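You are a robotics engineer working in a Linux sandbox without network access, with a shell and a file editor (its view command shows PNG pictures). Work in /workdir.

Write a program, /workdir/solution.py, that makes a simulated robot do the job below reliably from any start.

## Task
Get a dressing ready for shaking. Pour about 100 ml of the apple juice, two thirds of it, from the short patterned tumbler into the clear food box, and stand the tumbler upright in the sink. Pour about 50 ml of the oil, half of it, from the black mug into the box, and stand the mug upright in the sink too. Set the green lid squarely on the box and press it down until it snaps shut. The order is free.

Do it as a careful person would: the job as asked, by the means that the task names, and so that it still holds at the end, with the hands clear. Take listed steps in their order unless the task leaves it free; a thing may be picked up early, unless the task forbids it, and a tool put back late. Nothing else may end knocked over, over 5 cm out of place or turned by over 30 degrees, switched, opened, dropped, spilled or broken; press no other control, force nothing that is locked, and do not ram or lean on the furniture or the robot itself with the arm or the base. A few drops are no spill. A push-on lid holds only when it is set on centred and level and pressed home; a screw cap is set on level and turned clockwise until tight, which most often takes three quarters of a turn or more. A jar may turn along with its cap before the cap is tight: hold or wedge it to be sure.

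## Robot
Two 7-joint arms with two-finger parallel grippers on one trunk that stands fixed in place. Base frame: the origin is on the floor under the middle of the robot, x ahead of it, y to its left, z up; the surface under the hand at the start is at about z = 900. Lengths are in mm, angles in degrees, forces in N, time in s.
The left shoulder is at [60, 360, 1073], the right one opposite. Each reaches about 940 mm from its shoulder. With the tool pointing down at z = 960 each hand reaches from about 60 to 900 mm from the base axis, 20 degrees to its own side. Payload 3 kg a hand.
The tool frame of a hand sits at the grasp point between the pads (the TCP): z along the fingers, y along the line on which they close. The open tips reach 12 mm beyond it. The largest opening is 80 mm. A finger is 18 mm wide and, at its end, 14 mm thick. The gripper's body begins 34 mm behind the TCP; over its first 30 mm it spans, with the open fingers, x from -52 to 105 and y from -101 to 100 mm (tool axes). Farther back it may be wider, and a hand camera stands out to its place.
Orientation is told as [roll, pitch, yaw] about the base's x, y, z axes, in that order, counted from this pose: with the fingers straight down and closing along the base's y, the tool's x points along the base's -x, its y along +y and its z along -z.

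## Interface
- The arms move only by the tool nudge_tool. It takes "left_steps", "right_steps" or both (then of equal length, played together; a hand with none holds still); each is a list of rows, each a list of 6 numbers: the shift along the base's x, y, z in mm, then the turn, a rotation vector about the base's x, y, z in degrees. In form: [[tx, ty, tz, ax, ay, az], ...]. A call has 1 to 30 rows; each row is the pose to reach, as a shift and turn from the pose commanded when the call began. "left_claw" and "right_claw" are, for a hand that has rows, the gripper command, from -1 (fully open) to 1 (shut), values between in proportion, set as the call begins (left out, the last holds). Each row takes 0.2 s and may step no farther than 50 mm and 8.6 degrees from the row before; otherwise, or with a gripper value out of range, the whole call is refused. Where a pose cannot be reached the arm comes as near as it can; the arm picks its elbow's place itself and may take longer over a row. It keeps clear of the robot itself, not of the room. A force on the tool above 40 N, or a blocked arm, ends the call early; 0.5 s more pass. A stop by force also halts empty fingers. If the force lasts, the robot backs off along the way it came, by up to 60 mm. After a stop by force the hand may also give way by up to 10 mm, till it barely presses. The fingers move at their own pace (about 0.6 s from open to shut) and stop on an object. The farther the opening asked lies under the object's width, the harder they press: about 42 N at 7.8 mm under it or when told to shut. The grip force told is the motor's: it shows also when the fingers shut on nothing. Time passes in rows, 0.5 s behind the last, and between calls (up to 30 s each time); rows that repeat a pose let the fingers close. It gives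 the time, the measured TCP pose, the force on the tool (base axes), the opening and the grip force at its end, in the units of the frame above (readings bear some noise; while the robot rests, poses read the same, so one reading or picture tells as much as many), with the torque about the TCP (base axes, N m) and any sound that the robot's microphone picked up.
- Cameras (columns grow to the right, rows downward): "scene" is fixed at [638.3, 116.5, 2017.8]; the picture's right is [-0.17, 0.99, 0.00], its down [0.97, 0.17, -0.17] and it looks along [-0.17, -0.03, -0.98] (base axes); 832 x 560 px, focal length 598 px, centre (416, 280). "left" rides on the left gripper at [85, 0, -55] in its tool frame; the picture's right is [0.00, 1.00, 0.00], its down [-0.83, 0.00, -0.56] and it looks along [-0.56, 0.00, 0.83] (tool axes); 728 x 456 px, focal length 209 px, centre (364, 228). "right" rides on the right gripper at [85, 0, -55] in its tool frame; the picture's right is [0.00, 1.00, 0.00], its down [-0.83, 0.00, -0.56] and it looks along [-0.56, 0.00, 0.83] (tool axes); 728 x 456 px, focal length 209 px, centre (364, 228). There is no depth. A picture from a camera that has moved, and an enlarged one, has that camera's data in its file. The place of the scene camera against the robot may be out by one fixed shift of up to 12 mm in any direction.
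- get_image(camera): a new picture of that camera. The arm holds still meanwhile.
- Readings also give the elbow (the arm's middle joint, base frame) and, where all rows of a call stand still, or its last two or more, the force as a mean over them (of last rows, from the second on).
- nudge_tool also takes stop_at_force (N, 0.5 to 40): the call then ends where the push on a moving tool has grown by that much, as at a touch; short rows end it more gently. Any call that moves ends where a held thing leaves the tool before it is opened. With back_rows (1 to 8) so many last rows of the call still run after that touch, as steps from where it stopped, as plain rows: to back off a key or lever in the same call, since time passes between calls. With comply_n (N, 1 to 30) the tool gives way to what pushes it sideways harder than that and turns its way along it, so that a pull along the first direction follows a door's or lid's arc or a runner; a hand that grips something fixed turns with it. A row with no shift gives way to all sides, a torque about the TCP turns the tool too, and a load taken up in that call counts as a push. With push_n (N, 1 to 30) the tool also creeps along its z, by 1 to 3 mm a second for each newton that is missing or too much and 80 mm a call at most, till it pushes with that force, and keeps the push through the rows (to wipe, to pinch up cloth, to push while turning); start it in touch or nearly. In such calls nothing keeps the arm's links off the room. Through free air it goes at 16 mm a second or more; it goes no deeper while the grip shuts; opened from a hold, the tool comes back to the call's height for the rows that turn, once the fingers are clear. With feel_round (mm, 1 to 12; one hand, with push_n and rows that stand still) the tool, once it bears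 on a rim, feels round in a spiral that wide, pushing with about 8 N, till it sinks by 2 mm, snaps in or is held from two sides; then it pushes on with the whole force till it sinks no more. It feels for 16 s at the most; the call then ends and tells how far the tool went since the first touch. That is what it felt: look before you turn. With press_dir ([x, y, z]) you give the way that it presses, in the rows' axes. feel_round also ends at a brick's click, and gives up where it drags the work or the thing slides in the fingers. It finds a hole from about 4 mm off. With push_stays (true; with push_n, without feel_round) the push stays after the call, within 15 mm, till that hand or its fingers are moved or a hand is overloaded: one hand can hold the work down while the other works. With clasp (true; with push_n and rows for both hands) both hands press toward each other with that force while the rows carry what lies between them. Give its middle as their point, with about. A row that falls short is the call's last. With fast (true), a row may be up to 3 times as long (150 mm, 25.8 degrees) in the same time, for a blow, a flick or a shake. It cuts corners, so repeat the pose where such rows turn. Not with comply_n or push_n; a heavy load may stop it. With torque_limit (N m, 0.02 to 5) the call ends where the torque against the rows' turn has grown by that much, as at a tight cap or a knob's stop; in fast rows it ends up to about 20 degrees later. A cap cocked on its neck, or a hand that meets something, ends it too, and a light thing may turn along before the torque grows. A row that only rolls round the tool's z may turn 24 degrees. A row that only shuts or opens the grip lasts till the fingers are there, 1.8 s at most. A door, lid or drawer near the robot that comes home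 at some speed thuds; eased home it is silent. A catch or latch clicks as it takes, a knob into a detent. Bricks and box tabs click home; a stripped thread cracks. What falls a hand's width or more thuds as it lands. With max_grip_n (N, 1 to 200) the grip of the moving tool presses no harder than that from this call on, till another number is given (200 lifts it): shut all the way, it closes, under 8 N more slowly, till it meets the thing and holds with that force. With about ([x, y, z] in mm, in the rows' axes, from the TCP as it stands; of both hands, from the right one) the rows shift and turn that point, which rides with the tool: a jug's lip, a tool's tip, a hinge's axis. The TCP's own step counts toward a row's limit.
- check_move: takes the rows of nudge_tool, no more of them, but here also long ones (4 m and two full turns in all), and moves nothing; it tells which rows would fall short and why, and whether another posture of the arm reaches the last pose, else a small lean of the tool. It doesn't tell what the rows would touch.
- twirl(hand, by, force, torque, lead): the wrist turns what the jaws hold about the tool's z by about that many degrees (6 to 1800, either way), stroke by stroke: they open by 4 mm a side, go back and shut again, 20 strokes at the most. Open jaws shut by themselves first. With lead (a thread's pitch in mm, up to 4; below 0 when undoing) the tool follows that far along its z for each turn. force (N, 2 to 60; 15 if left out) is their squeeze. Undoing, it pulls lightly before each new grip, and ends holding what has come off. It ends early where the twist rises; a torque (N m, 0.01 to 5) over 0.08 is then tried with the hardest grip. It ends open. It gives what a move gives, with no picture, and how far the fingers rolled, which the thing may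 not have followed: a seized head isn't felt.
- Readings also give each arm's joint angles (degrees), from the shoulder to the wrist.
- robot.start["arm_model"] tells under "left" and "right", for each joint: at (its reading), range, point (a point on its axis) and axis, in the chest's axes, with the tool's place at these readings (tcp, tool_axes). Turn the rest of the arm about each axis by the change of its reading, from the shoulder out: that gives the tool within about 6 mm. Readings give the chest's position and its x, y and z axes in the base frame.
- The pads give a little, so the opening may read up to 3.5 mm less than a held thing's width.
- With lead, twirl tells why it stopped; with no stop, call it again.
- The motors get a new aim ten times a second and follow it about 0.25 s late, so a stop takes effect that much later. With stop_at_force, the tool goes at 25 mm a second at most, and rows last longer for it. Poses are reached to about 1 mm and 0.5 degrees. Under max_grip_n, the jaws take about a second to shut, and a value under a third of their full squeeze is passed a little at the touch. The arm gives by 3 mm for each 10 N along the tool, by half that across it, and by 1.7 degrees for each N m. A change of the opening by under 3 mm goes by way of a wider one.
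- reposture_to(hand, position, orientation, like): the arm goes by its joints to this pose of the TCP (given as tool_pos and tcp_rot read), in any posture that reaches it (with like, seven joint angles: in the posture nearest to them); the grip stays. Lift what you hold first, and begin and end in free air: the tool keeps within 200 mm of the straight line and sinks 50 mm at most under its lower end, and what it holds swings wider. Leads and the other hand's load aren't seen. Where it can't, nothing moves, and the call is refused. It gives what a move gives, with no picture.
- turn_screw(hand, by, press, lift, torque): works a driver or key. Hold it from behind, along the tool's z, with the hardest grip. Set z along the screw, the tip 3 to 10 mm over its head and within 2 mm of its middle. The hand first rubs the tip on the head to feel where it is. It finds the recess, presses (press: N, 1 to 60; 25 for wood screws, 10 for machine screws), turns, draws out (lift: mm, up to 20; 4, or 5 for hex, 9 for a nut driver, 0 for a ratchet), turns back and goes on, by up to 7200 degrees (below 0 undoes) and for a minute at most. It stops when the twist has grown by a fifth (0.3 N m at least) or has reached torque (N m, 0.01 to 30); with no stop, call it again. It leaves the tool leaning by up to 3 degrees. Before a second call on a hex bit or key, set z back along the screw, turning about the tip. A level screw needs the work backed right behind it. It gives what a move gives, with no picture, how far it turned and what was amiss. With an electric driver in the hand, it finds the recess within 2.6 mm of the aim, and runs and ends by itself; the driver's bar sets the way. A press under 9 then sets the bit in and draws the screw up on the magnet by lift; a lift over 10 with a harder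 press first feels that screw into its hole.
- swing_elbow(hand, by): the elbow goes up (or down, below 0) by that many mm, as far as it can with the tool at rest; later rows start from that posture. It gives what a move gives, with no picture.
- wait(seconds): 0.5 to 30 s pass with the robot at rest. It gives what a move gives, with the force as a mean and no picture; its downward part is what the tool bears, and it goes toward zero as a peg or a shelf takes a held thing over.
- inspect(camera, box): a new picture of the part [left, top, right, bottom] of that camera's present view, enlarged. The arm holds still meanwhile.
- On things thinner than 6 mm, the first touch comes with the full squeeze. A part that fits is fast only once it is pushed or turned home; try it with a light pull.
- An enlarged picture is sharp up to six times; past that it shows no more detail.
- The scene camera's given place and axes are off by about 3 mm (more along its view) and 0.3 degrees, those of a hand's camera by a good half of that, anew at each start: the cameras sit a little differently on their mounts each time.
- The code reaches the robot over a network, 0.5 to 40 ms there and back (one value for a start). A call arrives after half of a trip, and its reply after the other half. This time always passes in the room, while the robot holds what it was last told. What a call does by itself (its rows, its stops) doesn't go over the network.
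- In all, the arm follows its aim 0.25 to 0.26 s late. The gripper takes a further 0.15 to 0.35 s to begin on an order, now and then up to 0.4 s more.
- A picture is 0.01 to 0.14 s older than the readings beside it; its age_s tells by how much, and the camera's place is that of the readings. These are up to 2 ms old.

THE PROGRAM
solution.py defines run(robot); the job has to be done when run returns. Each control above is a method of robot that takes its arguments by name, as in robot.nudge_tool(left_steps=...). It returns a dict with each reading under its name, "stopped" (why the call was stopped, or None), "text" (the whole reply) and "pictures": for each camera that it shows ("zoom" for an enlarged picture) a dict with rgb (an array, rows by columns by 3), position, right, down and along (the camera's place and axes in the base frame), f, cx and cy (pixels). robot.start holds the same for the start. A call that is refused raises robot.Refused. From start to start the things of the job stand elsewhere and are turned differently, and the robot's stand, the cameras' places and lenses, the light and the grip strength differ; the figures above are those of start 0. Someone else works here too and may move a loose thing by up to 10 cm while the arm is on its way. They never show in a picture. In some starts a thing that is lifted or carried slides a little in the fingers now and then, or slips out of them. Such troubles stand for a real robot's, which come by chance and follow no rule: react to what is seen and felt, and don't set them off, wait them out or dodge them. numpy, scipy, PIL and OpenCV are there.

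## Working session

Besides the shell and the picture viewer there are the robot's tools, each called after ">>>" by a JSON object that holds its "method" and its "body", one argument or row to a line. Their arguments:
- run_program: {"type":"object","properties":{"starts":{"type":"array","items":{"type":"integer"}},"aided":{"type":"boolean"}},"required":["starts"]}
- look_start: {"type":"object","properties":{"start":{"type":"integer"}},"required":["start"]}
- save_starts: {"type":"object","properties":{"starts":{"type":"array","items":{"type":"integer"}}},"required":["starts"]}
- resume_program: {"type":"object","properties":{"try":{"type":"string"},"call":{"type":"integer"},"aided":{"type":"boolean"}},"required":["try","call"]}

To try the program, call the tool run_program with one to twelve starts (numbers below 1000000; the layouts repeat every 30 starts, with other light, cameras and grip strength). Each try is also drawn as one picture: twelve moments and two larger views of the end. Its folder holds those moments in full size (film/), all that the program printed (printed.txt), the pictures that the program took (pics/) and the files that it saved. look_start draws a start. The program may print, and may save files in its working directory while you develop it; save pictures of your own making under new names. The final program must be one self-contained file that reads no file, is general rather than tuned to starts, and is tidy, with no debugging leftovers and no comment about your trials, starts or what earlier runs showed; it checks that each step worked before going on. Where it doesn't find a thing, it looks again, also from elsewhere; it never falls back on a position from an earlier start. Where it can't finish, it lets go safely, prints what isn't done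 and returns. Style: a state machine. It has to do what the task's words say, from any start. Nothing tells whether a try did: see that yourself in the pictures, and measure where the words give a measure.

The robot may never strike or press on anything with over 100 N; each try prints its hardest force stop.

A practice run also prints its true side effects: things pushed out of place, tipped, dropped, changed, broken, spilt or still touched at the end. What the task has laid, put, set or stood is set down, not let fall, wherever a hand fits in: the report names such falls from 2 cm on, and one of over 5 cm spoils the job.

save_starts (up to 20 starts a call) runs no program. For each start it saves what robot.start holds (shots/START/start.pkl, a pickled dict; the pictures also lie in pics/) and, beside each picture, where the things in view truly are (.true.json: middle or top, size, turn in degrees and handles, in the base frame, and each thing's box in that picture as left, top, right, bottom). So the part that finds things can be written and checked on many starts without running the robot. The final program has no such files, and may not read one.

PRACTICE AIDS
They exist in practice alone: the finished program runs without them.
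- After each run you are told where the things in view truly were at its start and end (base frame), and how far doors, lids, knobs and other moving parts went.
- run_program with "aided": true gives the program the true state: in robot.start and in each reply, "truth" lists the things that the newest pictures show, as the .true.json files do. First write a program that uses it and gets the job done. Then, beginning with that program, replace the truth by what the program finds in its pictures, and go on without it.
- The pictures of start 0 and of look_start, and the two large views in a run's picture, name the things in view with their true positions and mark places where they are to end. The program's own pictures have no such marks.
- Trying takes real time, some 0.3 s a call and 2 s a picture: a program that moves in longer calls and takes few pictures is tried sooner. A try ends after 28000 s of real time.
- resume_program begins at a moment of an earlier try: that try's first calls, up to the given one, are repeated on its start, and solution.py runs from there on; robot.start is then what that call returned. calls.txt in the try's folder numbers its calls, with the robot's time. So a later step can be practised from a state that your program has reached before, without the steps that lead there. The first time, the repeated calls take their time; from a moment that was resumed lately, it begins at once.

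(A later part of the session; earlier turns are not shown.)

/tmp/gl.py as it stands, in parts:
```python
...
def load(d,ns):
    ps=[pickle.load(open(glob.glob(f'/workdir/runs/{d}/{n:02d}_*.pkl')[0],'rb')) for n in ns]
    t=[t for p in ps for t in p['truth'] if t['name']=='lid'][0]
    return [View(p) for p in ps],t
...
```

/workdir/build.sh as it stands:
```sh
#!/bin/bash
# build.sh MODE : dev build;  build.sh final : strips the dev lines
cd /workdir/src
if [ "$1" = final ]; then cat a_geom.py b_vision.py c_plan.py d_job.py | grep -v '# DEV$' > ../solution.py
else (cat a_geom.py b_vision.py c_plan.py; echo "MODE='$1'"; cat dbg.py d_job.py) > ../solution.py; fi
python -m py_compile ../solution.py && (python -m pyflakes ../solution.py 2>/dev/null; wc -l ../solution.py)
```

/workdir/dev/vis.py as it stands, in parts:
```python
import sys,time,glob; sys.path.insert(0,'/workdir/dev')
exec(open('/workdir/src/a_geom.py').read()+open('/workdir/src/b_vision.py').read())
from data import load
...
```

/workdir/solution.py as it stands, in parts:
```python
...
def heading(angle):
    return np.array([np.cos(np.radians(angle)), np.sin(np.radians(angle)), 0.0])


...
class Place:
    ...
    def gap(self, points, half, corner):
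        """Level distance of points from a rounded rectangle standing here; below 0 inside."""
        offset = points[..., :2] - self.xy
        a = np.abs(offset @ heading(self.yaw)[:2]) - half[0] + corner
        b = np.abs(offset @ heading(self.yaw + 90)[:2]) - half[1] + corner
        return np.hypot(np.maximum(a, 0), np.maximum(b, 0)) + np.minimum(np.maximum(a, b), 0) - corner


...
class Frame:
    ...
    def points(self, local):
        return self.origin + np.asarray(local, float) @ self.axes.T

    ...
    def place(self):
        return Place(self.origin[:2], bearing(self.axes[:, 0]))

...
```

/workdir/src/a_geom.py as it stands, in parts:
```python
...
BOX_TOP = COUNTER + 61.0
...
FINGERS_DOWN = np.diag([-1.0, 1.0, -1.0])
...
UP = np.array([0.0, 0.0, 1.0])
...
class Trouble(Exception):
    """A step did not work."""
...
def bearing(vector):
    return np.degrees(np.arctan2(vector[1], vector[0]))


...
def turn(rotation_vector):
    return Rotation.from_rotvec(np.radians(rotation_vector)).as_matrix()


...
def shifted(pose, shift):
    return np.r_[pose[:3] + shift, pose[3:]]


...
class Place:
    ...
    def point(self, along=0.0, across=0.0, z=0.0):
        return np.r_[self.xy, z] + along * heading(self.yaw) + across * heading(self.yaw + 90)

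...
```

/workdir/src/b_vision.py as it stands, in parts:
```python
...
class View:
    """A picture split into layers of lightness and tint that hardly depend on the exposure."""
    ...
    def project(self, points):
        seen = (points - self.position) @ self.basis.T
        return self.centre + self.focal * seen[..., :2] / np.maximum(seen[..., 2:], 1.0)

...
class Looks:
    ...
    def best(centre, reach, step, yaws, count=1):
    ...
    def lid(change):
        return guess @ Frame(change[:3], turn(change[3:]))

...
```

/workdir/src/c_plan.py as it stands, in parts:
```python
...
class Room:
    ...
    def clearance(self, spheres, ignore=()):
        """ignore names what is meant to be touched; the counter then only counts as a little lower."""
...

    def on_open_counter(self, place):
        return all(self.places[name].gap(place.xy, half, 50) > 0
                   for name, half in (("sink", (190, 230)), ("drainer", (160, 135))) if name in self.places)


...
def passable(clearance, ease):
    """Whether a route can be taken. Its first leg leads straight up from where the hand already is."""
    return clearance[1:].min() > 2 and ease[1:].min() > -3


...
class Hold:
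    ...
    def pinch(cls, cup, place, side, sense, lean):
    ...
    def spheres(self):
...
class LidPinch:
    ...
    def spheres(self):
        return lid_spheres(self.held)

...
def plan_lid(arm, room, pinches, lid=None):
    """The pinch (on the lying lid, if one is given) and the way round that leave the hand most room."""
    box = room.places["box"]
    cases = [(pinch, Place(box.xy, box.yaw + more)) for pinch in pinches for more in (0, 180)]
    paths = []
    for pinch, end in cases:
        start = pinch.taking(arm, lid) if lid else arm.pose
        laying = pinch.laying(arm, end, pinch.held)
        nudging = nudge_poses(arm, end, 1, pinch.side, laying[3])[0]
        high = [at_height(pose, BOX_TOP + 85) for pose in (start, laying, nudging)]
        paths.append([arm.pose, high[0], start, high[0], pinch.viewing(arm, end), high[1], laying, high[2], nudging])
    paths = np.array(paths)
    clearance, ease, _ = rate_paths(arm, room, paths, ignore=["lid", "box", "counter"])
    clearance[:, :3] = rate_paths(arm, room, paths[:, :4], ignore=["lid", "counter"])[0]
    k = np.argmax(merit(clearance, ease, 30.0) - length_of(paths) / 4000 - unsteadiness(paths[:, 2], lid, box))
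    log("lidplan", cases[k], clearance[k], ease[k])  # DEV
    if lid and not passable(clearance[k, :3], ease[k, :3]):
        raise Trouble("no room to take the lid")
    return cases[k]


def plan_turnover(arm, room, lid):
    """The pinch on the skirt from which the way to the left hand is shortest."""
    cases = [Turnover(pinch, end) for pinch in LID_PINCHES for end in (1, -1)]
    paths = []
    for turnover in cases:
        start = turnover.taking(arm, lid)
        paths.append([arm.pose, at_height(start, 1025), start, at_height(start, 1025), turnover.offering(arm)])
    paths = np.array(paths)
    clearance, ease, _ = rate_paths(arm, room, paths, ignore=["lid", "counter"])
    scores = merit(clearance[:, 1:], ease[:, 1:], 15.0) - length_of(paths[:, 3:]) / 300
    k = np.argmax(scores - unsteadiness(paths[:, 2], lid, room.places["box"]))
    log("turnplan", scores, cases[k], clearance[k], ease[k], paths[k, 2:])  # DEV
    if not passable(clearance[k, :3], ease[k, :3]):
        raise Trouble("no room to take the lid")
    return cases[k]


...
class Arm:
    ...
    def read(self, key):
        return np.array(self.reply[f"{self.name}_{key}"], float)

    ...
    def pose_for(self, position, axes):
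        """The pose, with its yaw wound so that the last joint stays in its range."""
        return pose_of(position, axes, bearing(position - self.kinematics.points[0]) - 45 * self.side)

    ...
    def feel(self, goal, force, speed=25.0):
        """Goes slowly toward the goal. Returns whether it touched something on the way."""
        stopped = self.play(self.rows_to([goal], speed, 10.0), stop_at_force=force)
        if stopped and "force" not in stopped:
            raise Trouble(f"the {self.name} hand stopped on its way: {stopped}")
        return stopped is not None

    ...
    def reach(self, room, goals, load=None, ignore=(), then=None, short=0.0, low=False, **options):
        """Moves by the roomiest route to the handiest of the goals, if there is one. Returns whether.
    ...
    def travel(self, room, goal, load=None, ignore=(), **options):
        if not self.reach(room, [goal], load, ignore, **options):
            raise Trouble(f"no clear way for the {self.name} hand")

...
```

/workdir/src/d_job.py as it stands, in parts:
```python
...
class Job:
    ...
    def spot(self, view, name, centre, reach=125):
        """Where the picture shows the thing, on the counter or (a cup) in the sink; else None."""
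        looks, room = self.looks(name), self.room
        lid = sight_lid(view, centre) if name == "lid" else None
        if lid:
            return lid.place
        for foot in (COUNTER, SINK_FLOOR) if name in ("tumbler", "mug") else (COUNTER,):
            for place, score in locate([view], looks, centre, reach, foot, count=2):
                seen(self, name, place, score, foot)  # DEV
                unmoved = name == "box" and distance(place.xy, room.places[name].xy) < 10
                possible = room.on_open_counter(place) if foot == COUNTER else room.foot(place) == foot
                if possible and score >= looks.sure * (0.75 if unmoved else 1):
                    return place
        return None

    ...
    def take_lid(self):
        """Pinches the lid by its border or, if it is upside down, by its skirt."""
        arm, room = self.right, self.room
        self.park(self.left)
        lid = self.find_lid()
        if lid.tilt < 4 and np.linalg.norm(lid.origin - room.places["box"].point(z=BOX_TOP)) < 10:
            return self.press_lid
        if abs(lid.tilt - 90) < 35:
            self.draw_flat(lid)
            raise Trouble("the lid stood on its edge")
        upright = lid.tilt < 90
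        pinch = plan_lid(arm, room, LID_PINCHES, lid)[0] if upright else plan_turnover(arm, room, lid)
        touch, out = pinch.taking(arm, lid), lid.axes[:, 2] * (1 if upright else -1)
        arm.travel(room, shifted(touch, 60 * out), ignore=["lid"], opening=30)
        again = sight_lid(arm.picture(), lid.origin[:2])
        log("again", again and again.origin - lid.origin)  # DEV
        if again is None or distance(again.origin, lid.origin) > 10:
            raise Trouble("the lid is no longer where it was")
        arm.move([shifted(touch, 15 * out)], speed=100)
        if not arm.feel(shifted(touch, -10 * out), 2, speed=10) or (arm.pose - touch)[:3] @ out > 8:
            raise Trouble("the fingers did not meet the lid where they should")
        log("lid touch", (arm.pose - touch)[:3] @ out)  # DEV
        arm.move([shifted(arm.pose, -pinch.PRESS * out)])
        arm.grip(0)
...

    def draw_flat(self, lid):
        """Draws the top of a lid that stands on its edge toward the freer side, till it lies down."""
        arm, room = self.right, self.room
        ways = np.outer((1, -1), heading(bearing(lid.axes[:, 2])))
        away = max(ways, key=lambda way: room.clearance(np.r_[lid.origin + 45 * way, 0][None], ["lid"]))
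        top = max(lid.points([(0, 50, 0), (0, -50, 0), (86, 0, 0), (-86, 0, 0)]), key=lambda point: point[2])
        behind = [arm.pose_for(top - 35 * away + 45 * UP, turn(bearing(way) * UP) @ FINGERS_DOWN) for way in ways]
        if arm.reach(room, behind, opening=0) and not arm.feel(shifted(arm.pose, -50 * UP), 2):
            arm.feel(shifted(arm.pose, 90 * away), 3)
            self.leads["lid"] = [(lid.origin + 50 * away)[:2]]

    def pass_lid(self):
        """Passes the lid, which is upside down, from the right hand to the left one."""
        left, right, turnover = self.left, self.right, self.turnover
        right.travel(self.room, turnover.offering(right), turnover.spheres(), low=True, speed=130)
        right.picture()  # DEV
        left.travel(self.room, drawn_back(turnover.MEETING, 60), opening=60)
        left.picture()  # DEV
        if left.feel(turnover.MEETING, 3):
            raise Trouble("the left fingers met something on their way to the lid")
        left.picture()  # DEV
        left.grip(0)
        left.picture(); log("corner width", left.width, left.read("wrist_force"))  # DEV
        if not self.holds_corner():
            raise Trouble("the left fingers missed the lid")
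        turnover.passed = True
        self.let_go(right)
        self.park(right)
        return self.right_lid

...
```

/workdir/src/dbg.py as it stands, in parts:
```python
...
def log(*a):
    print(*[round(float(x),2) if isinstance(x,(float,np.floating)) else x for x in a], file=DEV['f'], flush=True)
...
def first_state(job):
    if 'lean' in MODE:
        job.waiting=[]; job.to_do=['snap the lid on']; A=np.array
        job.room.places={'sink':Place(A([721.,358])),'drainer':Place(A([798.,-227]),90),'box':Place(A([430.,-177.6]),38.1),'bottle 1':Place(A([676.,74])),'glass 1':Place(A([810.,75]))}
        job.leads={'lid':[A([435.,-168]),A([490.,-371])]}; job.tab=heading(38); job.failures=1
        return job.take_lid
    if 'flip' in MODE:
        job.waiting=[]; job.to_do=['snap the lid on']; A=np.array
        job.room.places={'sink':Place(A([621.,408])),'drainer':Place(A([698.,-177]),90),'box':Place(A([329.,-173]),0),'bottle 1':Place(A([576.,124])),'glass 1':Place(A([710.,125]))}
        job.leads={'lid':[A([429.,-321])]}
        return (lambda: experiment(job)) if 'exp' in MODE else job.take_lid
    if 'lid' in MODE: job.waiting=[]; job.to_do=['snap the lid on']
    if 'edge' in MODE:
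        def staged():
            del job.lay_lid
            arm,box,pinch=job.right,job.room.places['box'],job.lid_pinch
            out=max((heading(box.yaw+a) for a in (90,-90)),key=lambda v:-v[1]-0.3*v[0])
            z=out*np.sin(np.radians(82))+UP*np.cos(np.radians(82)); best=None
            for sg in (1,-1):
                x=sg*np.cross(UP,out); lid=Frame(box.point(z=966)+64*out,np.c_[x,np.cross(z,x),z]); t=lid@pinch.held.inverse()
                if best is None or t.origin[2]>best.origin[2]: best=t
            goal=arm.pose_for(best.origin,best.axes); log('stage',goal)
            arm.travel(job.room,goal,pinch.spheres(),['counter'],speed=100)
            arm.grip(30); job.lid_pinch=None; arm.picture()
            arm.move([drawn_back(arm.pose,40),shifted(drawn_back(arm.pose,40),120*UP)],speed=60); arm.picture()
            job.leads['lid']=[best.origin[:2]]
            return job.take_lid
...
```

>>> {"method": "run_program", "body": {
  "starts": [0,28,3],
  "aided": true
}}

```text
start 0: the program ran to its end; ended at 93 s after 54 calls; force stops 0; side effects: none; picture: runs/042_start0/film.png
truly, at the start (base frame, mm): patterned tumbler middle [752.0, 59.0, 946.0], turned -78.0 degrees; food box middle [477.0, -135.0, 930.0], turned 19.0 degrees; sink bowl top [721.0, 408.0, 750.0], turned -90.0 degrees; mug middle [379.0, 406.0, 941.0], turned -174.0 degrees; beer bottle middle [676.0, 124.0, 1004.0], turned -90.0 degrees; table fork middle [549.0, 162.0, 907.0], turned -17.0 degrees; lid middle [490.0, -321.0, 913.0], turned -90.0 degrees; dish drainer middle [798.0, -177.0, 950.0], turned -90.0 degrees; mixer tap spout middle [929.0, 528.0, 1170.0], turned to 24.0 degrees (shut 0.0, open 60.0); dish brush middle [589.0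, 75.0, 922.0], turned -24.0 degrees; tall glass middle [810.0, 125.0, 964.0], turned -82.0 degrees; sink plug middle [465.0, 630.0, 913.0], turned -90.0 degrees
truly, at the end (base frame, mm): patterned tumbler middle [752.0, 59.0, 946.0], turned -78.0 degrees; food box middle [480.0, -131.0, 930.0], turned 18.0 degrees; sink bowl top [721.0, 408.0, 750.0], turned -90.0 degrees; mug middle [379.0, 406.0, 941.0], turned -174.0 degrees; sink plug middle [465.0, 630.0, 913.0], turned -90.0 degrees; table fork middle [549.0, 162.0, 907.0], turned -17.0 degrees; beer bottle middle [676.0, 124.0, 1004.0], turned -90.0 degrees
truly, parts that move: mixer tap spout turns from 0 (shut) to 60 (open) degrees: 24 at the start, 24 to 24 on the way, 24 at the end; soap pump slides from 0 (shut) to 11 (open) mm: -0 at the start, -0 to -0 on the way, -0 at the end; relief valve slides from 0 (shut) to 8 (open) mm: -0 at the start, -0 to -0 on the way, -0 at the end; sprayer plunger slides from 0 (shut) to 85 (open) mm: 0 at the start, 0 to 0 on the way, 0 at the end; thumb lever turns from 0 (shut) to 14 (open) degrees: -0 at the start, -0 to -0 on the way, -0 at the end
staged: no clear way for the right hand
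lay_lid: the right hand stopped on its way: stopped in row 1 (right hand): the held thing left the tool; the commanded pose is now the measured one
All done.

start 28: the program ran to its end; ended at 75 s after 38 calls; force stops 0; side effects: none; picture: runs/042_start28/film.png
truly, at the start (base frame, mm): patterned tumbler middle [802.0, 59.0, 946.0], turned -78.0 degrees; food box middle [572.0, -141.0, 930.0], turned 11.0 degrees; sink bowl top [771.0, 408.0, 750.0], turned -90.0 degrees; mug middle [468.0, 360.0, 941.0], turned 127.0 degrees; lid middle [540.0, -321.0, 913.0], turned -90.0 degrees; table fork middle [599.0, 162.0, 907.0], turned -17.0 degrees; beer bottle middle [726.0, 124.0, 1004.0], turned -90.0 degrees; dish brush middle [639.0, 75.0, 922.0], turned -24.0 degrees; dish drainer middle [848.0, -177.0, 950.0], turned -90.0 degrees; sink plug middle [515.0, 630.0, 913.0], turned -90.0 degrees; tall glass middle [860.0, 125.0, 964.0], turned -82.0 degrees
truly, at the end (base frame, mm): patterned tumbler middle [802.0, 59.0, 946.0], turned -78.0 degrees; food box middle [577.0, -135.0, 930.0], turned 10.0 degrees; sink bowl top [771.0, 408.0, 750.0], turned -90.0 degrees; mug middle [468.0, 360.0, 941.0], turned 127.0 degrees; sink plug middle [515.0, 630.0, 913.0], turned -90.0 degrees; table fork middle [599.0, 162.0, 907.0], turned -17.0 degrees
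truly, parts that move: relief valve slides from 0 (shut) to 8 (open) mm: -0 at the start, -0 to -0 on the way, -0 at the end; sprayer plunger slides from 0 (shut) to 85 (open) mm: 0 at the start, 0 to 0 on the way, 0 at the end; thumb lever turns from 0 (shut) to 14 (open) degrees: -0 at the start, -0 to -0 on the way, -0 at the end
staged: no clear way for the right hand
All done.

start 3: the program ran to its end; ended at 109 s after 75 calls; force stops 0; side effects: none; picture: runs/042_start3/film.png
truly, at the start (base frame, mm): patterned tumbler middle [752.0, 9.0, 946.0], turned -78.0 degrees; food box middle [427.0, -178.0, 930.0], turned 38.0 degrees; sink bowl top [721.0, 358.0, 750.0], turned -90.0 degrees; mug middle [384.0, 431.0, 941.0], turned -150.0 degrees; lid middle [490.0, -371.0, 913.0], turned -90.0 degrees; beer bottle middle [676.0, 74.0, 1004.0], turned -90.0 degrees; dish brush middle [589.0, 25.0, 922.0], turned -24.0 degrees; mixer tap spout middle [929.0, 478.0, 1170.0], turned to 24.0 degrees (shut 0.0, open 60.0); table fork middle [549.0, 112.0, 907.0], turned -17.0 degrees; dish drainer middle [798.0, -227.0, 950.0], turned -90.0 degrees; tall glass middle [810.0, 75.0, 964.0], turned -82.0 degrees; soap pump middle [968.0, 127.0, 1056.0], slid to -0.0 (shut 0.0, open 11.0)
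truly, at the end (base frame, mm): patterned tumbler middle [752.0, 9.0, 946.0], turned -78.0 degrees; food box middle [427.0, -178.0, 930.0], turned 38.0 degrees; sink bowl top [721.0, 358.0, 750.0], turned -90.0 degrees; mug middle [384.0, 431.0, 941.0], turned -150.0 degrees; sink plug middle [465.0, 580.0, 913.0], turned -90.0 degrees; spoon middle [475.0, 750.0, 909.0], turned -78.0 degrees
truly, parts that move: mixer tap spout turns from 0 (shut) to 60 (open) degrees: 24 at the start, 24 to 24 on the way, 24 at the end; soap pump slides from 0 (shut) to 11 (open) mm: -0 at the start, -0 to -0 on the way, -0 at the end; relief valve slides from 0 (shut) to 8 (open) mm: -0 at the start, -0 to -0 on the way, -0 at the end; sprayer plunger slides from 0 (shut) to 85 (open) mm: 0 at the start, 0 to 0 on the way, 0 at the end; thumb lever turns from 0 (shut) to 14 (open) degrees: -0 at the start, -0 to -0 on the way, -0 at the end
take_lid: no room to take the lid
take_lid: no room to take the lid
take_lid: no room to take the lid
take_lid: no room to take the lid
take_lid: no room to take the lid
take_lid: no room to take the lid
take_lid: no room to take the lid
Not done: snap the lid on
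```

```bash
cd /workdir; for s in 0 3; do echo "## $s"; cut -c1-200 runs/042_start$s/log.txt | sed -n '/== take_lid/,$p' | head -42; done
```

```text
## 0
== take_lid 8.6
travel [ 450.  430. 1220.    0.    0.    0.] [213.1 207.7 224.3 224.3] [48.3 51.7 48.1 48.2] 1240.0
travel [ 552.5 -312.  1089.2   -0.     0.    20. ] [282.9 251.9 117.1 117.1] [58.1 50.  50.7 64. ] 1280.0
   seen 4 lid [ 489.9 -319.1] 90.26 score 3.29 915.84 err (array([-0.1,  1.9,  0.3]), 3)
lidplan (LidPinch(side=1, sense=-1), Place(xy=array([ 474.8, -133.5]), yaw=np.float64(198.6))) [117.8  30.   44.4 135.4 134.3  89.2  96.6  70. ] [21.7 14.  14.6 23.7 36.9 32.7 22.5 16.2]
travel [ 446.9 -322.9  989.3  -89.8    4.     2.7] [117.1 115.4 110.6  74.9] [64.  39.  19.8 17.1] 1089.25
again [ 0.  -2.   3.8]
lid touch -0.1
lid width 10.6 LidPinch(side=1, sense=-1)
== staged 33.6
stage [ 498.9 -205.1 1011.3  198.6  -82.     0. ]
travel [ 498.9 -205.1 1011.3  198.6  -82.     0. ] [ 46.3 174.9  74.6  -1.4] [ 17.2  33.5  -7.3 -14.6] 1215.0
== recover_lid 33.6
== lay_lid 35.6
lidplan (LidPinch(side=1, sense=-1), Place(xy=array([ 474.8, -133.5]), yaw=np.float64(198.6))) [136.9 136.9 136.9 135.5 134.3  89.2  96.6  70. ] [21.7 21.7 21.7 23.7 36.9 32.7 22.5 16.2]
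travel [ 476.8  -61.1 1046.    18.6    0.     0. ] [78.8 55.6 54.5 60.3] [21.7 22.6 33.4 46.5] 1046.0
  NOTE t 36.4 [] stopped in row 1 (right hand): the held thing left the tool; the commanded pose is now the [ 448.2 -319.3 1045.2]
== recover_lid 36.4
== take_lid 41.0
travel [ 448.2 -380.4 1089.2  -90.     0.    20. ] [172.8 174.9 175.9 176.4] [27.5 27.5 28.4 30.4] 1100.0
travel [ 496.4 -379.4 1089.2  -90.     0.    20. ] [149.4 149.4 147.4 147.4] [30.4 30.9 34.6 38.1] 1089.25
   seen 11 lid [ 496.9 -318.6] 86.28 score 3.12 915.98 err (array([0.9, 0.4, 0.3]), 3)
lidplan (LidPinch(side=1, sense=-1), Place(xy=array([ 474.8, -133.5]), yaw=np.float64(198.6))) [132.9  30.   43.5 131.4 134.3  89.2  96.6  70. ] [22.8 15.2 15.8 24.6 36.9 32.7 22.5 16.2]
travel [ 453.8 -319.4  989.3  -93.8    4.     2.7] [147.4 132.4 110.6  74.9] [38.1 28.4 20.9 18.2] 1089.25
again [-1.  -0.7  3.4]
lid touch 0.09
lid width 10.9 LidPinch(side=1, sense=-1)
== lay_lid 55.9
lidplan (LidPinch(side=1, sense=-1), Place(xy=array([ 474.8, -133.5]), yaw=np.float64(198.6))) [ 66.1  56.3  66.1 131.6 134.3  89.2  96.6  70. ] [17.  16.4 17.  24.6 36.9 32.7 22.5 16.2]
travel [ 476.8  -61.1 1046.    18.6    0.     0. ] [35.4 41.8 46.1 60.3] [16.9 21.9 33.2 46.5] 1025.0
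   seen 13 box [ 476.3 -134.1] 18.0 score 0.54 900.0 err [-0.7  0.9 -1. ]
   seen 13 lid [463.6 -18.1] -161.55 score 0.74 0.89 err (array([-0.4,  1.9,  0.4]), 1)
lid set 2.69
   LID-BOX 14 a -6.1 v -5.3 z 966.0 dyaw -2.0 tilt 8 lidyaw 17.0
== seat_lid 69.6
pushed 0.0 False
   moved food box [ 477. -135.  930.] -> [ 479. -131.  930.] 18.0 tilt 0
   LID-BOX 15 a 1.0 v -0.3 z 961.0 dyaw 0.0 tilt 0 lidyaw 18.0
== press_lid 80.2
  NOTE t 87.7 ['heard: snap'] stopped in row 23 (right hand): the force on the tool changed by as much as was asked; the [ 476.6 -133.6  976.3]
pressed 14 976.3 True
   LID-BOX 16 a 0.0 v 0.0 z 959.0 dyaw 0.0 tilt 0 lidyaw 18.0
## 3
== take_lid 9.1
travel [ 450.  430. 1220.    0.    0.    0.] [193.7 194.3 224.3 224.3] [48.8 52.2 48.2 48.2] 1240.0
travel [ 551.  -372.  1089.2    0.     0.    20. ] [292.7 246.8 119.6 119.6] [58.2 51.4 52.  63.2] 1280.0
   seen 4 lid [ 491.5 -371.6] 90.1 score 3.09 913.22 err (array([ 1.5, -0.6,  0.1]), 3)
lidplan (LidPinch(side=1, sense=1), Place(xy=array([ 428.6, -179.4]), yaw=np.float64(38.1))) [121.1  30.   44.6 125.8 132.3  89.2  96.6  68.2] [22.  14.2 14.8 22.9 27.9 23.2 25.6 37.7]
travel [ 448.5 -375.3  989.3   90.    -4.    -2.7] [119.6 118.9 110.6  74.9] [63.2 37.8 20.2 17.4] 1089.25
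again [ 0.5  3.3 -1. ]
lid touch -0.18
lid width 11.0 LidPinch(side=1, sense=1)
== staged 34.2
stage [ 475.2 -238.8 1011.3   38.1   82.     0. ]
travel [ 475.2 -238.8 1011.3   38.1   82.     0. ] [ 57.9 180.7 158.8  12.6] [17.3 47.3 50.3 51.8] 1215.0
== take_lid 49.9
travel [ 528.1 -208.3 1089.2   30.    -0.    20. ] [ 89.4  91.2 115.  116.9] [50.6 54.4 62.3 63. ] 1136.91
  NOTE t 53.5 ['heard: thud'] None [ 528.7 -208.6 1089.6]
travel [ 414.2 -215.9 1089.2   30.    -0.    20. ] [116.9 115.4 115.4 115.4] [63.  52.  42.3 42.3] 1089.25
   seen 9 lid [ 354.9 -253.4] -43.67 score 41.34 935.36 err (array([ 1.9, -0.4,  0.3]), 41)
lidplan (LidPinch(side=1, sense=-1), Place(xy=array([ 428.6, -179.4]), yaw=np.float64(218.1))) [ 62.2   5.4   8.2 137.6 148.   89.2  96.6  70. ] [-5.6 -7.  -6.9 -2.7 29.4 25.  18.1 11.4]
== recover_lid 55.6
== take_lid 61.2
travel [ 407.8 -222.9 1089.2   30.    -0.    20. ] [160.4 137.9 115.4 115.4] [47.8 44.2 40.9 40.9] 1134.25
   seen 12 lid [ 354.9 -253. ] 136.27 score 40.86 935.42 err (array([ 1.9, -0. ,  0.3]), 41)
lidplan (LidPinch(side=1, sense=-1), Place(xy=array([ 428.6, -179.4]), yaw=np.float64(218.1))) [ 62.2   4.9   7.9 137.7 148.   89.2  96.6  70. ] [-5.2 -6.8 -6.8 -2.4 29.4 25.  18.  11.4]
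== recover_lid 63.0
== take_lid 68.7
travel [ 407.8 -222.5 1089.2   30.    -0.    20. ] [160.4 137.9 115.4 115.4] [46.3 43.5 40.9 40.9] 1134.25
   seen 15 lid [ 355.2 -252.4] 136.32 score 41.17 935.92 err (array([2.2, 0.6, 0.3]), 41)
lidplan (LidPinch(side=1, sense=-1), Place(xy=array([ 428.6, -179.4]), yaw=np.float64(218.1))) [ 62.    4.5   7.8 137.6 148.   89.2  96.6  70. ] [-5.4 -7.  -7.  -2.6 29.4 25.  18.  11.3]
== recover_lid 70.0
== take_lid 75.5
travel [ 408.1 -221.9 1089.2   30.    -0.    20. ] [160.4 137.9 115.4 115.4] [46.3 43.6 41.  41. ] 1134.25
   seen 18 lid [ 355.2 -253. ] 136.28 score 41.17 935.54 err (array([ 2.2, -0. ,  0.3]), 41)
lidplan (LidPinch(side=1, sense=-1), Place(xy=array([ 428.6, -179.4]), yaw=np.float64(218.1))) [ 62.1   4.9   7.9 137.6 148.   89.2  96.6  70. ] [-5.5 -7.2 -7.1 -2.7 29.4 25.  18.  11.3]
== recover_lid 77.3
== take_lid 83.2
travel [ 408.1 -222.5 1089.2   30.    -0.    20. ] [160.4 137.9 115.4 115.4] [46.4 43.6 41.  41. ] 1134.25
   seen 21 lid [ 355.1 -252.8] 136.36 score 41.03 935.57 err (array([2.1, 0.2, 0.4]), 41)
lidplan (LidPinch(side=1, sense=-1), Place(xy=array([ 428.6, -179.4]), yaw=np.float64(218.1))) [ 62.1   4.8   7.8 137.6 148.   89.2  96.6  70. ] [-5.3 -6.8 -6.8 -2.4 29.4 25.  18.  11.4]
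== recover_lid 85.2
== take_lid 90.9
travel [ 408.  -222.3 1089.2   30.    -0.    20. ] [160.4 137.9 115.4 115.4] [46.4 43.6 40.9 40.9] 1134.25
   seen 24 lid [ 355.3 -253.3] 136.25 score 41.11 935.71 err (array([ 2.3, -0.3,  0.2]), 41)
```

```bash
cd /workdir; python - <<'E'
p='src/c_plan.py'; s=open(p).read()
s=s.replace('''    """The pinch (on the lying lid, if one is given) and the way round that leave the hand most room."""''',
'''    """The pinch and the way round that leave the hand most room; no pinch if the lying lid offers none."""''')
s=s.replace('''    if lid and not passable(clearance[k, :3], ease[k, :3]):
        raise Trouble("no room to take the lid")
    return cases[k]
''','''    return cases[k] if lid is None or passable(clearance[k, :3], ease[k, :3]) else (None, box)
''')
s=s.replace('''    """The pinch on the skirt from which the way to the left hand is shortest."""''','''    """The pinch on the skirt from which the way to the left hand is shortest; None if there is no room."""''')
s=s.replace('''    if not passable(clearance[k, :3], ease[k, :3]):
        raise Trouble("no room to take the lid")
    return cases[k]
''','''    return cases[k] if passable(clearance[k, :3], ease[k, :3]) else None
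''')
open(p,'w').write(s)
p='src/d_job.py'; s=open(p).read()
s=s.replace('''        if abs(lid.tilt - 90) < 35:
            self.draw_flat(lid)
            raise Trouble("the lid stood on its edge")
''','')
s=s.replace('''else plan_turnover(arm, room, lid)
''','''else plan_turnover(arm, room, lid)
        if pinch is None or abs(lid.tilt - 90) < 35:
            self.draw_flat(lid)
            raise Trouble("the lid could not be pinched as it lay")
''')
s=s.replace('''"""Draws the top of a lid that stands on its edge toward the freer side, till it lies down."""''','''"""Draws the top of a lid that leans or stands on its edge toward the freer side, till it lies down."""''')
s=s.replace('''        behind = [arm.pose_for(top - 35 * away + 45 * UP, turn(bearing(way) * UP) @ FINGERS_DOWN) for way in ways]
''','''        start = np.r_[top[:2], max(top[2], BOX_TOP + 22) + 45] - 35 * away
        behind = [arm.pose_for(start, turn(bearing(way) * UP) @ FINGERS_DOWN) for way in ways]
''')
open(p,'w').write(s)
p='src/dbg.py'; s=open(p).read()
s=s.replace("box.point(z=966)+64*out","box.point(z=958)+60*out")
s=s.replace("""            goal=arm.pose_for(best.origin,best.axes); log('stage',goal)
            arm.travel(job.room,goal,pinch.spheres(),['counter'],speed=100)""","""            goal=arm.pose_for(best.origin,best.axes); log('stage',goal)
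            arm.travel(job.room,shifted(goal,30*UP+20*out),pinch.spheres(),['counter'],speed=100); arm.feel(goal,6)""")
open(p,'w').write(s)
E
./build.sh lid_edge; cut -c1-100 runs/042_start3/calls.txt | sed -n '20,40p'
```

```text
1608 ../solution.py
20 46.1 s nudge_tool
21 46.1 s get_image
22 49.9 s nudge_tool
23 49.9 s get_image
24 53.5 s nudge_tool
25 53.5 s inspect
26 55.6 s nudge_tool
27 55.6 s inspect
28 56.3 s get_image
29 56.4 s get_image
30 58.5 s nudge_tool
31 60.1 s nudge_tool
32 61.2 s nudge_tool
33 63.0 s nudge_tool
34 63.1 s inspect
35 63.8 s get_image
36 63.9 s get_image
37 66.0 s nudge_tool
38 67.5 s nudge_tool
39 68.7 s nudge_tool
40 70.0 s nudge_tool
```

>>> {"method": "run_program", "body": {
  "starts": [3,27,24],
  "aided": true
}}

```text
start 3: the program ran to its end; ended at 109 s after 52 calls; force stops 0; side effects: none; picture: runs/043_start3/film.png
truly, at the start (base frame, mm): patterned tumbler middle [752.0, 9.0, 946.0], turned -78.0 degrees; food box middle [427.0, -178.0, 930.0], turned 38.0 degrees; sink bowl top [721.0, 358.0, 750.0], turned -90.0 degrees; mug middle [384.0, 431.0, 941.0], turned -150.0 degrees; lid middle [490.0, -371.0, 913.0], turned -90.0 degrees; beer bottle middle [676.0, 74.0, 1004.0], turned -90.0 degrees; dish brush middle [589.0, 25.0, 922.0], turned -24.0 degrees; mixer tap spout middle [929.0, 478.0, 1170.0], turned to 24.0 degrees (shut 0.0, open 60.0); table fork middle [549.0, 112.0, 907.0], turned -17.0 degrees; dish drainer middle [798.0, -227.0, 950.0], turned -90.0 degrees; tall glass middle [810.0, 75.0, 964.0], turned -82.0 degrees; soap pump middle [968.0, 127.0, 1056.0], slid to -0.0 (shut 0.0, open 11.0)
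truly, at the end (base frame, mm): patterned tumbler middle [752.0, 9.0, 946.0], turned -78.0 degrees; food box middle [422.0, -176.0, 930.0], turned 38.0 degrees; sink bowl top [721.0, 358.0, 750.0], turned -90.0 degrees; mug middle [384.0, 431.0, 941.0], turned -150.0 degrees; sink plug middle [465.0, 580.0, 913.0], turned -90.0 degrees; spoon middle [475.0, 750.0, 909.0], turned -78.0 degrees
truly, parts that move: mixer tap spout turns from 0 (shut) to 60 (open) degrees: 24 at the start, 24 to 24 on the way, 24 at the end; soap pump slides from 0 (shut) to 11 (open) mm: -0 at the start, -0 to -0 on the way, -0 at the end; relief valve slides from 0 (shut) to 8 (open) mm: -0 at the start, -0 to -0 on the way, -0 at the end; sprayer plunger slides from 0 (shut) to 85 (open) mm: 0 at the start, 0 to 0 on the way, 0 at the end; thumb lever turns from 0 (shut) to 14 (open) degrees: -0 at the start, -0 to -0 on the way, -0 at the end
All done.

start 27: the program ran to its end; ended at 73 s after 37 calls; force stops 0; side effects: none; picture: runs/043_start27/film.png
truly, at the start (base frame, mm): patterned tumbler middle [752.0, 9.0, 946.0], turned -78.0 degrees; food box middle [426.0, -175.0, 930.0], turned 141.0 degrees; sink bowl top [721.0, 358.0, 750.0], turned -90.0 degrees; mug middle [451.0, 285.0, 941.0], turned 180.0 degrees; lid middle [490.0, -371.0, 913.0], turned -90.0 degrees; table fork middle [549.0, 112.0, 907.0], turned -17.0 degrees; beer bottle middle [676.0, 74.0, 1004.0], turned -90.0 degrees; dish drainer middle [798.0, -227.0, 950.0], turned -90.0 degrees; dish brush middle [589.0, 25.0, 922.0], turned -24.0 degrees; relief valve middle [728.0, -613.0, 960.0], slid to -0.0 (shut 0.0, open 8.0); sprayer pump head middle [739.0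, -522.0, 945.0], turned -5.0 degrees; sprayer plunger middle [715.0, -629.0, 928.0], slid to 0.0 (shut 0.0, open 85.0); tall glass middle [810.0, 75.0, 964.0], turned -82.0 degrees
truly, at the end (base frame, mm): patterned tumbler middle [752.0, 9.0, 946.0], turned -78.0 degrees; food box middle [421.0, -175.0, 930.0], turned 140.0 degrees; sink bowl top [721.0, 358.0, 750.0], turned -90.0 degrees; mug middle [451.0, 285.0, 941.0], turned 180.0 degrees; sink plug middle [465.0, 580.0, 913.0], turned -90.0 degrees; spoon middle [475.0, 750.0, 909.0], turned -78.0 degrees
truly, parts that move: relief valve slides from 0 (shut) to 8 (open) mm: -0 at the start, -0 to -0 on the way, -0 at the end; sprayer plunger slides from 0 (shut) to 85 (open) mm: 0 at the start, 0 to 0 on the way, 0 at the end; soap pump slides from 0 (shut) to 11 (open) mm: -0 at the start, -0 to -0 on the way, -0 at the end; thumb lever turns from 0 (shut) to 14 (open) degrees: -0 at the start, -0 to -0 on the way, -0 at the end
staged: no clear way for the right hand
All done.

start 24: the program ran to its end; ended at 72 s after 37 calls; force stops 0; side effects: none; picture: runs/043_start24/film.png
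truly, at the start (base frame, mm): patterned tumbler middle [702.0, 59.0, 946.0], turned -78.0 degrees; food box middle [438.0, -133.0, 930.0], turned 94.0 degrees; sink bowl top [671.0, 408.0, 750.0], turned -90.0 degrees; mug middle [372.0, 424.0, 941.0], turned 99.0 degrees; beer bottle middle [626.0, 124.0, 1004.0], turned -90.0 degrees; dish drainer middle [748.0, -177.0, 950.0], turned -90.0 degrees; lid middle [440.0, -321.0, 913.0], turned -90.0 degrees; table fork middle [499.0, 162.0, 907.0], turned -17.0 degrees; tall glass middle [760.0, 125.0, 964.0], turned -82.0 degrees; mixer tap spout middle [879.0, 528.0, 1170.0], turned to 24.0 degrees (shut 0.0, open 60.0); dish brush middle [539.0, 75.0, 922.0], turned -24.0 degrees; soap pump middle [918.0, 177.0, 1056.0], slid to -0.0 (shut 0.0, open 11.0)
truly, at the end (base frame, mm): patterned tumbler middle [702.0, 59.0, 946.0], turned -78.0 degrees; food box middle [434.0, -136.0, 930.0], turned 95.0 degrees; sink bowl top [671.0, 408.0, 750.0], turned -90.0 degrees; mug middle [372.0, 424.0, 941.0], turned 99.0 degrees; sink plug middle [415.0, 630.0, 913.0], turned -90.0 degrees; table fork middle [499.0, 162.0, 907.0], turned -17.0 degrees; beer bottle middle [626.0, 124.0, 1004.0], turned -90.0 degrees; mixer tap spout middle [879.0, 528.0, 1170.0], turned to 24.0 degrees (shut 0.0, open 60.0)
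truly, parts that move: mixer tap spout turns from 0 (shut) to 60 (open) degrees: 24 at the start, 24 to 24 on the way, 24 at the end; soap pump slides from 0 (shut) to 11 (open) mm: -0 at the start, -0 to -0 on the way, -0 at the end; relief valve slides from 0 (shut) to 8 (open) mm: -0 at the start, -0 to -0 on the way, -0 at the end; sprayer plunger slides from 0 (shut) to 85 (open) mm: 0 at the start, 0 to 0 on the way, 0 at the end; thumb lever turns from 0 (shut) to 14 (open) degrees: -0 at the start, -0 to -0 on the way, -0 at the end
staged: no clear way for the right hand
All done.
```

```bash
cd /workdir; cut -c1-200 runs/043_start3/log.txt | sed -n '/== staged/,$p' | head -22;  cut -c1-100 runs/043_start3/calls.txt | sed -n '16,34p'; cut -c1-100 runs/042_start3/calls.txt | sed -n '16,34p'
```

```text
== staged 34.0
stage [ 472.7 -235.7 1003.3   38.1   82.     0. ]
travel [ 485.1 -251.4 1033.3   38.1   82.     0. ] [ 58.2 178.3 161.8  28.6] [17.5 47.7 48.3 49.7] 1215.0
== take_lid 52.0
travel [ 533.8 -235.7 1089.2    0.     0.    20. ] [ 84.6  87.6 121.7 124.2] [51.5 56.1 55.6 62.4] 1128.91
  NOTE t 56.3 ['heard: thud'] None [ 535.5 -235.4 1088.7]
travel [ 492.2 -248.7 1089.2    0.     0.    20. ] [124.2 121.6 119.5 119.5] [62.4 57.9 53.6 53.6] 1089.25
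   seen 9 lid [ 431.2 -249.1] 60.43 score 37.63 948.11 err (array([ 2.2, -1.1,  0.4]), 38)
lidplan (LidPinch(side=-1, sense=1), Place(xy=array([ 428.6, -179.4]), yaw=np.float64(38.1))) [ 70.9  26.6  26.6  84.6 143.4  89.2  96.6  54.5] [36.2 37.5 37.7 26.9 30.3 26.6 28.9 41.4]
travel [ 489.1 -301.5  988.6   67.7   32.8  -24.2] [119.5 100.2  43.8  26.4] [53.6 37.6 36.9 42.9] 1089.25
again [-1.7  5.7  2.3]
lid touch -0.12
lid width 10.8 LidPinch(side=-1, sense=1)
== lay_lid 72.3
lidplan (LidPinch(side=-1, sense=1), Place(xy=array([ 428.6, -179.4]), yaw=np.float64(38.1))) [ 46.8  44.9  46.8  84.1 143.4  89.2  96.6  54.5] [39.4 39.2 39.4 26.9 30.3 26.6 28.9 41.4]
travel [ 406.3 -110.5 1046.    38.1    0.     0. ] [36.  27.7 36.4 60.3] [39.3 27.  26.3 30.9] 1025.0
   seen 11 box [ 427.1 -175.8] 36.6 score 0.55 900.0 err [ 1.1  0.2 -1.4]
   seen 11 lid [381.2 -74.1] 38.13 score 0.75 1.45 err (array([2.2, 1.9, 0.1]), 2)
lid set -1.57
   LID-BOX 12 a -2.9 v 6.1 z 968.0 dyaw -1.0 tilt 11 lidyaw -143.0
== seat_lid 85.0
pushed 0.0 False
16 32.5 s nudge_tool
17 34.0 s nudge_tool
18 39.0 s nudge_tool
19 43.9 s nudge_tool
20 46.5 s nudge_tool
21 48.2 s nudge_tool
22 48.2 s get_image
23 52.0 s nudge_tool
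24 52.0 s get_image
25 56.3 s nudge_tool
26 56.4 s inspect
27 57.9 s nudge_tool
28 58.0 s inspect
29 63.0 s nudge_tool
30 63.0 s get_image
31 64.7 s nudge_tool
32 67.5 s nudge_tool
33 68.6 s nudge_tool
34 70.5 s nudge_tool
16 32.7 s nudge_tool
17 34.2 s nudge_tool
18 39.4 s nudge_tool
19 44.4 s nudge_tool
20 46.1 s nudge_tool
21 46.1 s get_image
22 49.9 s nudge_tool
23 49.9 s get_image
24 53.5 s nudge_tool
25 53.5 s inspect
26 55.6 s nudge_tool
27 55.6 s inspect
28 56.3 s get_image
29 56.4 s get_image
30 58.5 s nudge_tool
31 60.1 s nudge_tool
32 61.2 s nudge_tool
33 63.0 s nudge_tool
34 63.1 s inspect
```

```bash
cd /workdir; sed -i "s/job.leads={'lid':\[A(\[435.,-168\])/job.leads={'lid':[A([355.,-253])/" src/dbg.py; ./build.sh lean
```

```text
1608 ../solution.py
```

>>> {"method": "resume_program", "body": {
  "try": "042_start3",
  "call": 26,
  "aided": true
}}

```text
start 3: the program ran to its end; ended at 154 s after 86 calls; force stops 0; side effects: food box/cap on the floor; picture: runs/044_start3/film.png
truly, at the start (base frame, mm): patterned tumbler middle [752.0, 9.0, 946.0], turned -78.0 degrees; food box middle [427.0, -178.0, 930.0], turned 38.0 degrees; sink bowl top [721.0, 358.0, 750.0], turned -90.0 degrees; mug middle [384.0, 431.0, 941.0], turned -150.0 degrees; lid middle [490.0, -371.0, 913.0], turned -90.0 degrees; beer bottle middle [676.0, 74.0, 1004.0], turned -90.0 degrees; dish brush middle [589.0, 25.0, 922.0], turned -24.0 degrees; mixer tap spout middle [929.0, 478.0, 1170.0], turned to 24.0 degrees (shut 0.0, open 60.0); table fork middle [549.0, 112.0, 907.0], turned -17.0 degrees; dish drainer middle [798.0, -227.0, 950.0], turned -90.0 degrees; tall glass middle [810.0, 75.0, 964.0], turned -82.0 degrees; soap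 pump middle [968.0, 127.0, 1056.0], slid to -0.0 (shut 0.0, open 11.0)
truly, at the end (base frame, mm): patterned tumbler middle [752.0, 9.0, 946.0], turned -78.0 degrees; food box middle [427.0, -178.0, 930.0], turned 38.0 degrees; sink bowl top [721.0, 358.0, 750.0], turned -90.0 degrees; mug middle [384.0, 431.0, 941.0], turned -150.0 degrees; sink plug middle [465.0, 580.0, 913.0], turned -90.0 degrees; spoon middle [475.0, 750.0, 909.0], turned -78.0 degrees
truly, parts that move: mixer tap spout turns from 0 (shut) to 60 (open) degrees: 24 at the start, 24 to 24 on the way, 24 at the end; soap pump slides from 0 (shut) to 11 (open) mm: -0 at the start, -0 to -0 on the way, -0 at the end; relief valve slides from 0 (shut) to 8 (open) mm: -0 at the start, -0 to -0 on the way, -0 at the end; sprayer plunger slides from 0 (shut) to 85 (open) mm: 0 at the start, 0 to 0 on the way, 0 at the end; thumb lever turns from 0 (shut) to 14 (open) degrees: -0 at the start, -0 to -0 on the way, -0 at the end; dishwasher program dial turns from 0 (shut) to 240 (open) degrees: 0 at the start, 0 to 0 on the way, 0 at the end; dishwasher power button slides from 0 (shut) to 2 (open) mm: -0 at the start, -0 to -0 on the way, -0 at the end
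take_lid: the lid could not be pinched as it lay
take_lid: the lid is nowhere to be seen
take_lid: the lid is nowhere to be seen
take_lid: the lid is nowhere to be seen
take_lid: the lid is nowhere to be seen
take_lid: the lid is nowhere to be seen
Not done: snap the lid on
```

```bash
cd /workdir; cut -c1-200 runs/044_start3/log.txt | head -8; cat > /tmp/edge.py <<'E'
import pickle,numpy as np,cv2,sys
exec(open('/workdir/src/a_geom.py').read()); exec(open('/workdir/src/b_vision.py').read())
ims=[]
for f in ['runs/044_start3/01_take_lid.pkl','runs/038_start1/01_survey.pkl','runs/038_start11/01_survey.pkl']:
    p=pickle.load(open(f,'rb')); v=View(p)
    xs=np.arange(200,600,1.); ys=np.arange(-480,-20,1.)
    g=np.stack(np.broadcast_arrays(xs[:,None],ys,900.),-1); px=v.project(g).astype(np.float32)
    im=cv2.remap(p['rgb'],px[...,0],px[...,1],cv2.INTER_LINEAR); im=np.uint8(255*(im/255.)**0.6)
    for x in range(200,600,50): cv2.line(im,(0,x-200),(25,x-200),(255,0,0),1); cv2.putText(im,str(x),(28,x-196),0,0.4,(255,255,0))
    ims.append(im)
cv2.imwrite('/tmp/edge.png',np.hstack(ims)[...,::-1])
E
python /tmp/edge.py
```

```text
== take_lid 55.6
travel [ 407.9 -222.5 1089.2   30.    -0.    20. ] [115.5 115.4 115.4 115.4] [42.4 41.7 40.9 40.9] 1089.4
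   seen 1 lid [ 355.2 -253.2] 136.24 score 40.7 935.26 err (array([ 2.2, -0.2,  0.2]), 41)
lidplan (LidPinch(side=1, sense=-1), Place(xy=array([ 430. , -177.6]), yaw=218.1)) [ 62.7   6.9   9.5 137.7 148.   89.2  96.6  70. ] [-5.  -6.6 -6.6 -2.1 29.7 25.3 18.3 11.6]
travel [ 405.9 -200.8 1028.    43.3    0.     0. ] [115.4  84.7  54.   54. ] [40.9 31.2 21.8 21.8] 1089.25
  NOTE t 67.3 ['heard: thud, thud'] None [ 339.9 -262.7  977.6]
== recover_lid 67.3
== take_lid 72.7
```

View /tmp/edge.png

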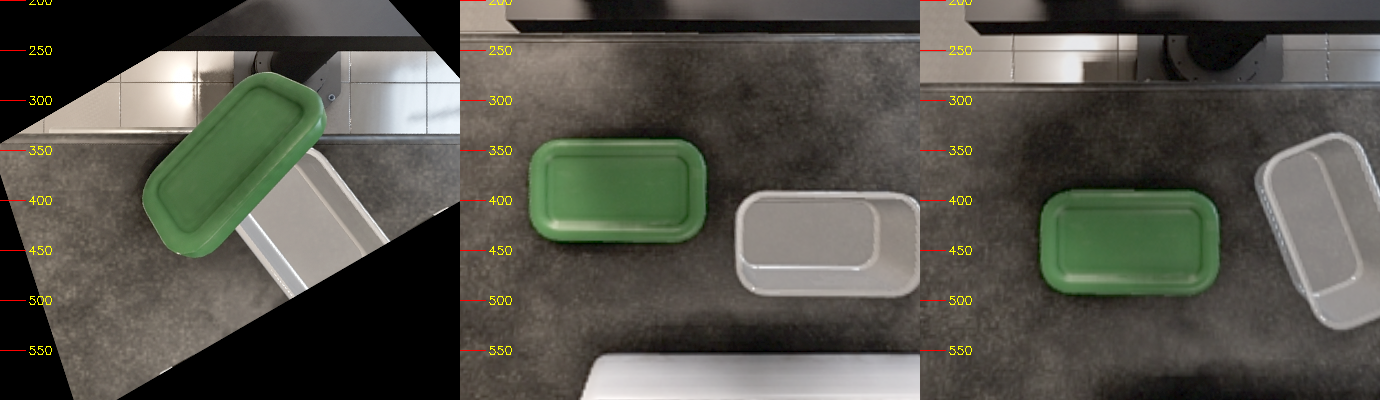

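```bash
cd /workdir; python - <<'E'
p='src/c_plan.py'; s=open(p).read()
s=s.replace('''    def on_open_counter(self, place):
        return all(self.places[name].gap(place.xy, half, 50) > 0
                   for name, half in (("sink", (190, 230)), ("drainer", (160, 135))) if name in self.places)
''','''    def on_open_counter(self, xy):
        """Whether the spot lies behind the counter's front edge, and beside the sink and the drainer."""
        places = self.places
        if "sink" in places and (xy - places["sink"].xy) @ heading(places["sink"].yaw)[:2] < -385:
            return False
        return all(places[name].gap(xy, half, 50) > 0
                   for name, half in (("sink", (190, 230)), ("drainer", (160, 135))) if name in places)
''')
open(p,'w').write(s)
p='src/d_job.py'; s=open(p).read()
s=s.replace("on_open_counter(place)","on_open_counter(place.xy)")
a=s.index('    def draw_flat('); b=s.index('    def pass_lid(')
s=s[:a]+'''    def draw_flat(self, lid):
        """Draws the top of a lid that leans or stands on its edge toward free counter, till it lies down."""
        arm, room = self.right, self.room
        top = max(lid.points([(0, 50, 0), (0, -50, 0), (86, 0, 0), (-86, 0, 0)]), key=lambda point: point[2])
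        ways = np.outer((1, -1), heading(bearing(lid.axes[:, 2])))
        for way in ways:
            lying = lid.origin + 70 * way
            if room.on_open_counter(lying[:2]) and room.clearance(np.r_[lying, 15][None], ["lid"]) > 0:
                start = np.r_[top[:2], max(top[2], BOX_TOP + 22) + 45] - 35 * way
                behind = [arm.pose_for(start, turn(bearing(closing) * UP) @ FINGERS_DOWN) for closing in ways]
                if arm.reach(room, behind, opening=0) and not arm.feel(shifted(arm.pose, -50 * UP), 2):
                    arm.feel(shifted(arm.pose, 90 * way), 3)
                    self.leads["lid"] = [lying[:2]]
                return

'''+s[b:]
open(p,'w').write(s)
E
grep -n "on_open_counter" src/*.py dev/*.py | cut -c1-140
sed -i "s/job.leads={'lid':\[A(\[355.,-253\])/job.leads={'lid':[A([435.,-168])/" src/dbg.py; ./build.sh lean; sed -i 's/abs(lid.tilt - 90) < 35/abs(lid.tilt - 90) < 55/' solution.py
```

```text
src/c_plan.py:61:    def on_open_counter(self, xy):
src/d_job.py:75:                possible = room.on_open_counter(place.xy) if foot == COUNTER else room.foot(place) == foot
src/d_job.py:117:                     if score > 0.75 * LOOKS[name].sure and self.room.on_open_counter(place.xy)]
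src/d_job.py:324:            if room.on_open_counter(lying[:2]) and room.clearance(np.r_[lying, 15][None], ["lid"]) > 0:
1615 ../solution.py
```

>>> {"method": "resume_program", "body": {
  "try": "036_start33",
  "call": 94,
  "aided": true
}}

```text
start 33: the program ran to its end; ended at 573 s after 74 calls; force stops 0; side effects: none; picture: runs/045_start33/film.png
truly, at the start (base frame, mm): patterned tumbler middle [752.0, 9.0, 946.0], turned -78.0 degrees; food box middle [427.0, -178.0, 930.0], turned 38.0 degrees; sink bowl top [721.0, 358.0, 750.0], turned -90.0 degrees; mug middle [384.0, 431.0, 941.0], turned -150.0 degrees; beer bottle middle [676.0, 74.0, 1004.0], turned -90.0 degrees; table fork middle [549.0, 112.0, 907.0], turned -17.0 degrees; lid middle [490.0, -371.0, 913.0], turned -90.0 degrees; dish brush middle [589.0, 25.0, 922.0], turned -24.0 degrees; dish drainer middle [798.0, -227.0, 950.0], turned -90.0 degrees; tall glass middle [810.0, 75.0, 964.0], turned -82.0 degrees
truly, at the end (base frame, mm): patterned tumbler middle [670.0, 252.0, 796.0], turned -155.0 degrees; food box middle [427.0, -181.0, 930.0], turned 40.0 degrees; sink bowl top [721.0, 358.0, 750.0], turned -90.0 degrees; mug middle [641.0, 433.0, 791.0], turned -145.0 degrees; sink plug middle [465.0, 580.0, 913.0], turned -90.0 degrees; spoon middle [475.0, 750.0, 909.0], turned -78.0 degrees
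truly, parts that move: relief valve slides from 0 (shut) to 8 (open) mm: -0 at the start, -0 to -0 on the way, -0 at the end; sprayer plunger slides from 0 (shut) to 85 (open) mm: 0 at the start, 0 to 0 on the way, 0 at the end; thumb lever turns from 0 (shut) to 14 (open) degrees: -0 at the start, -0 to -0 on the way, -0 at the end; dishwasher program dial turns from 0 (shut) to 240 (open) degrees: 0 at the start, 0 to 0 on the way, 0 at the end
take_lid: the lid could not be pinched as it lay
lay_lid: the right hand stopped on its way: stopped in row 13 (right hand): the held thing left the tool; the commanded pose is now the measured one
right_lid: no room to lay the lid down
right_lid: no room to lay the lid down
right_lid: no room to lay the lid down
right_lid: no room to lay the lid down
Not done: snap the lid on
```

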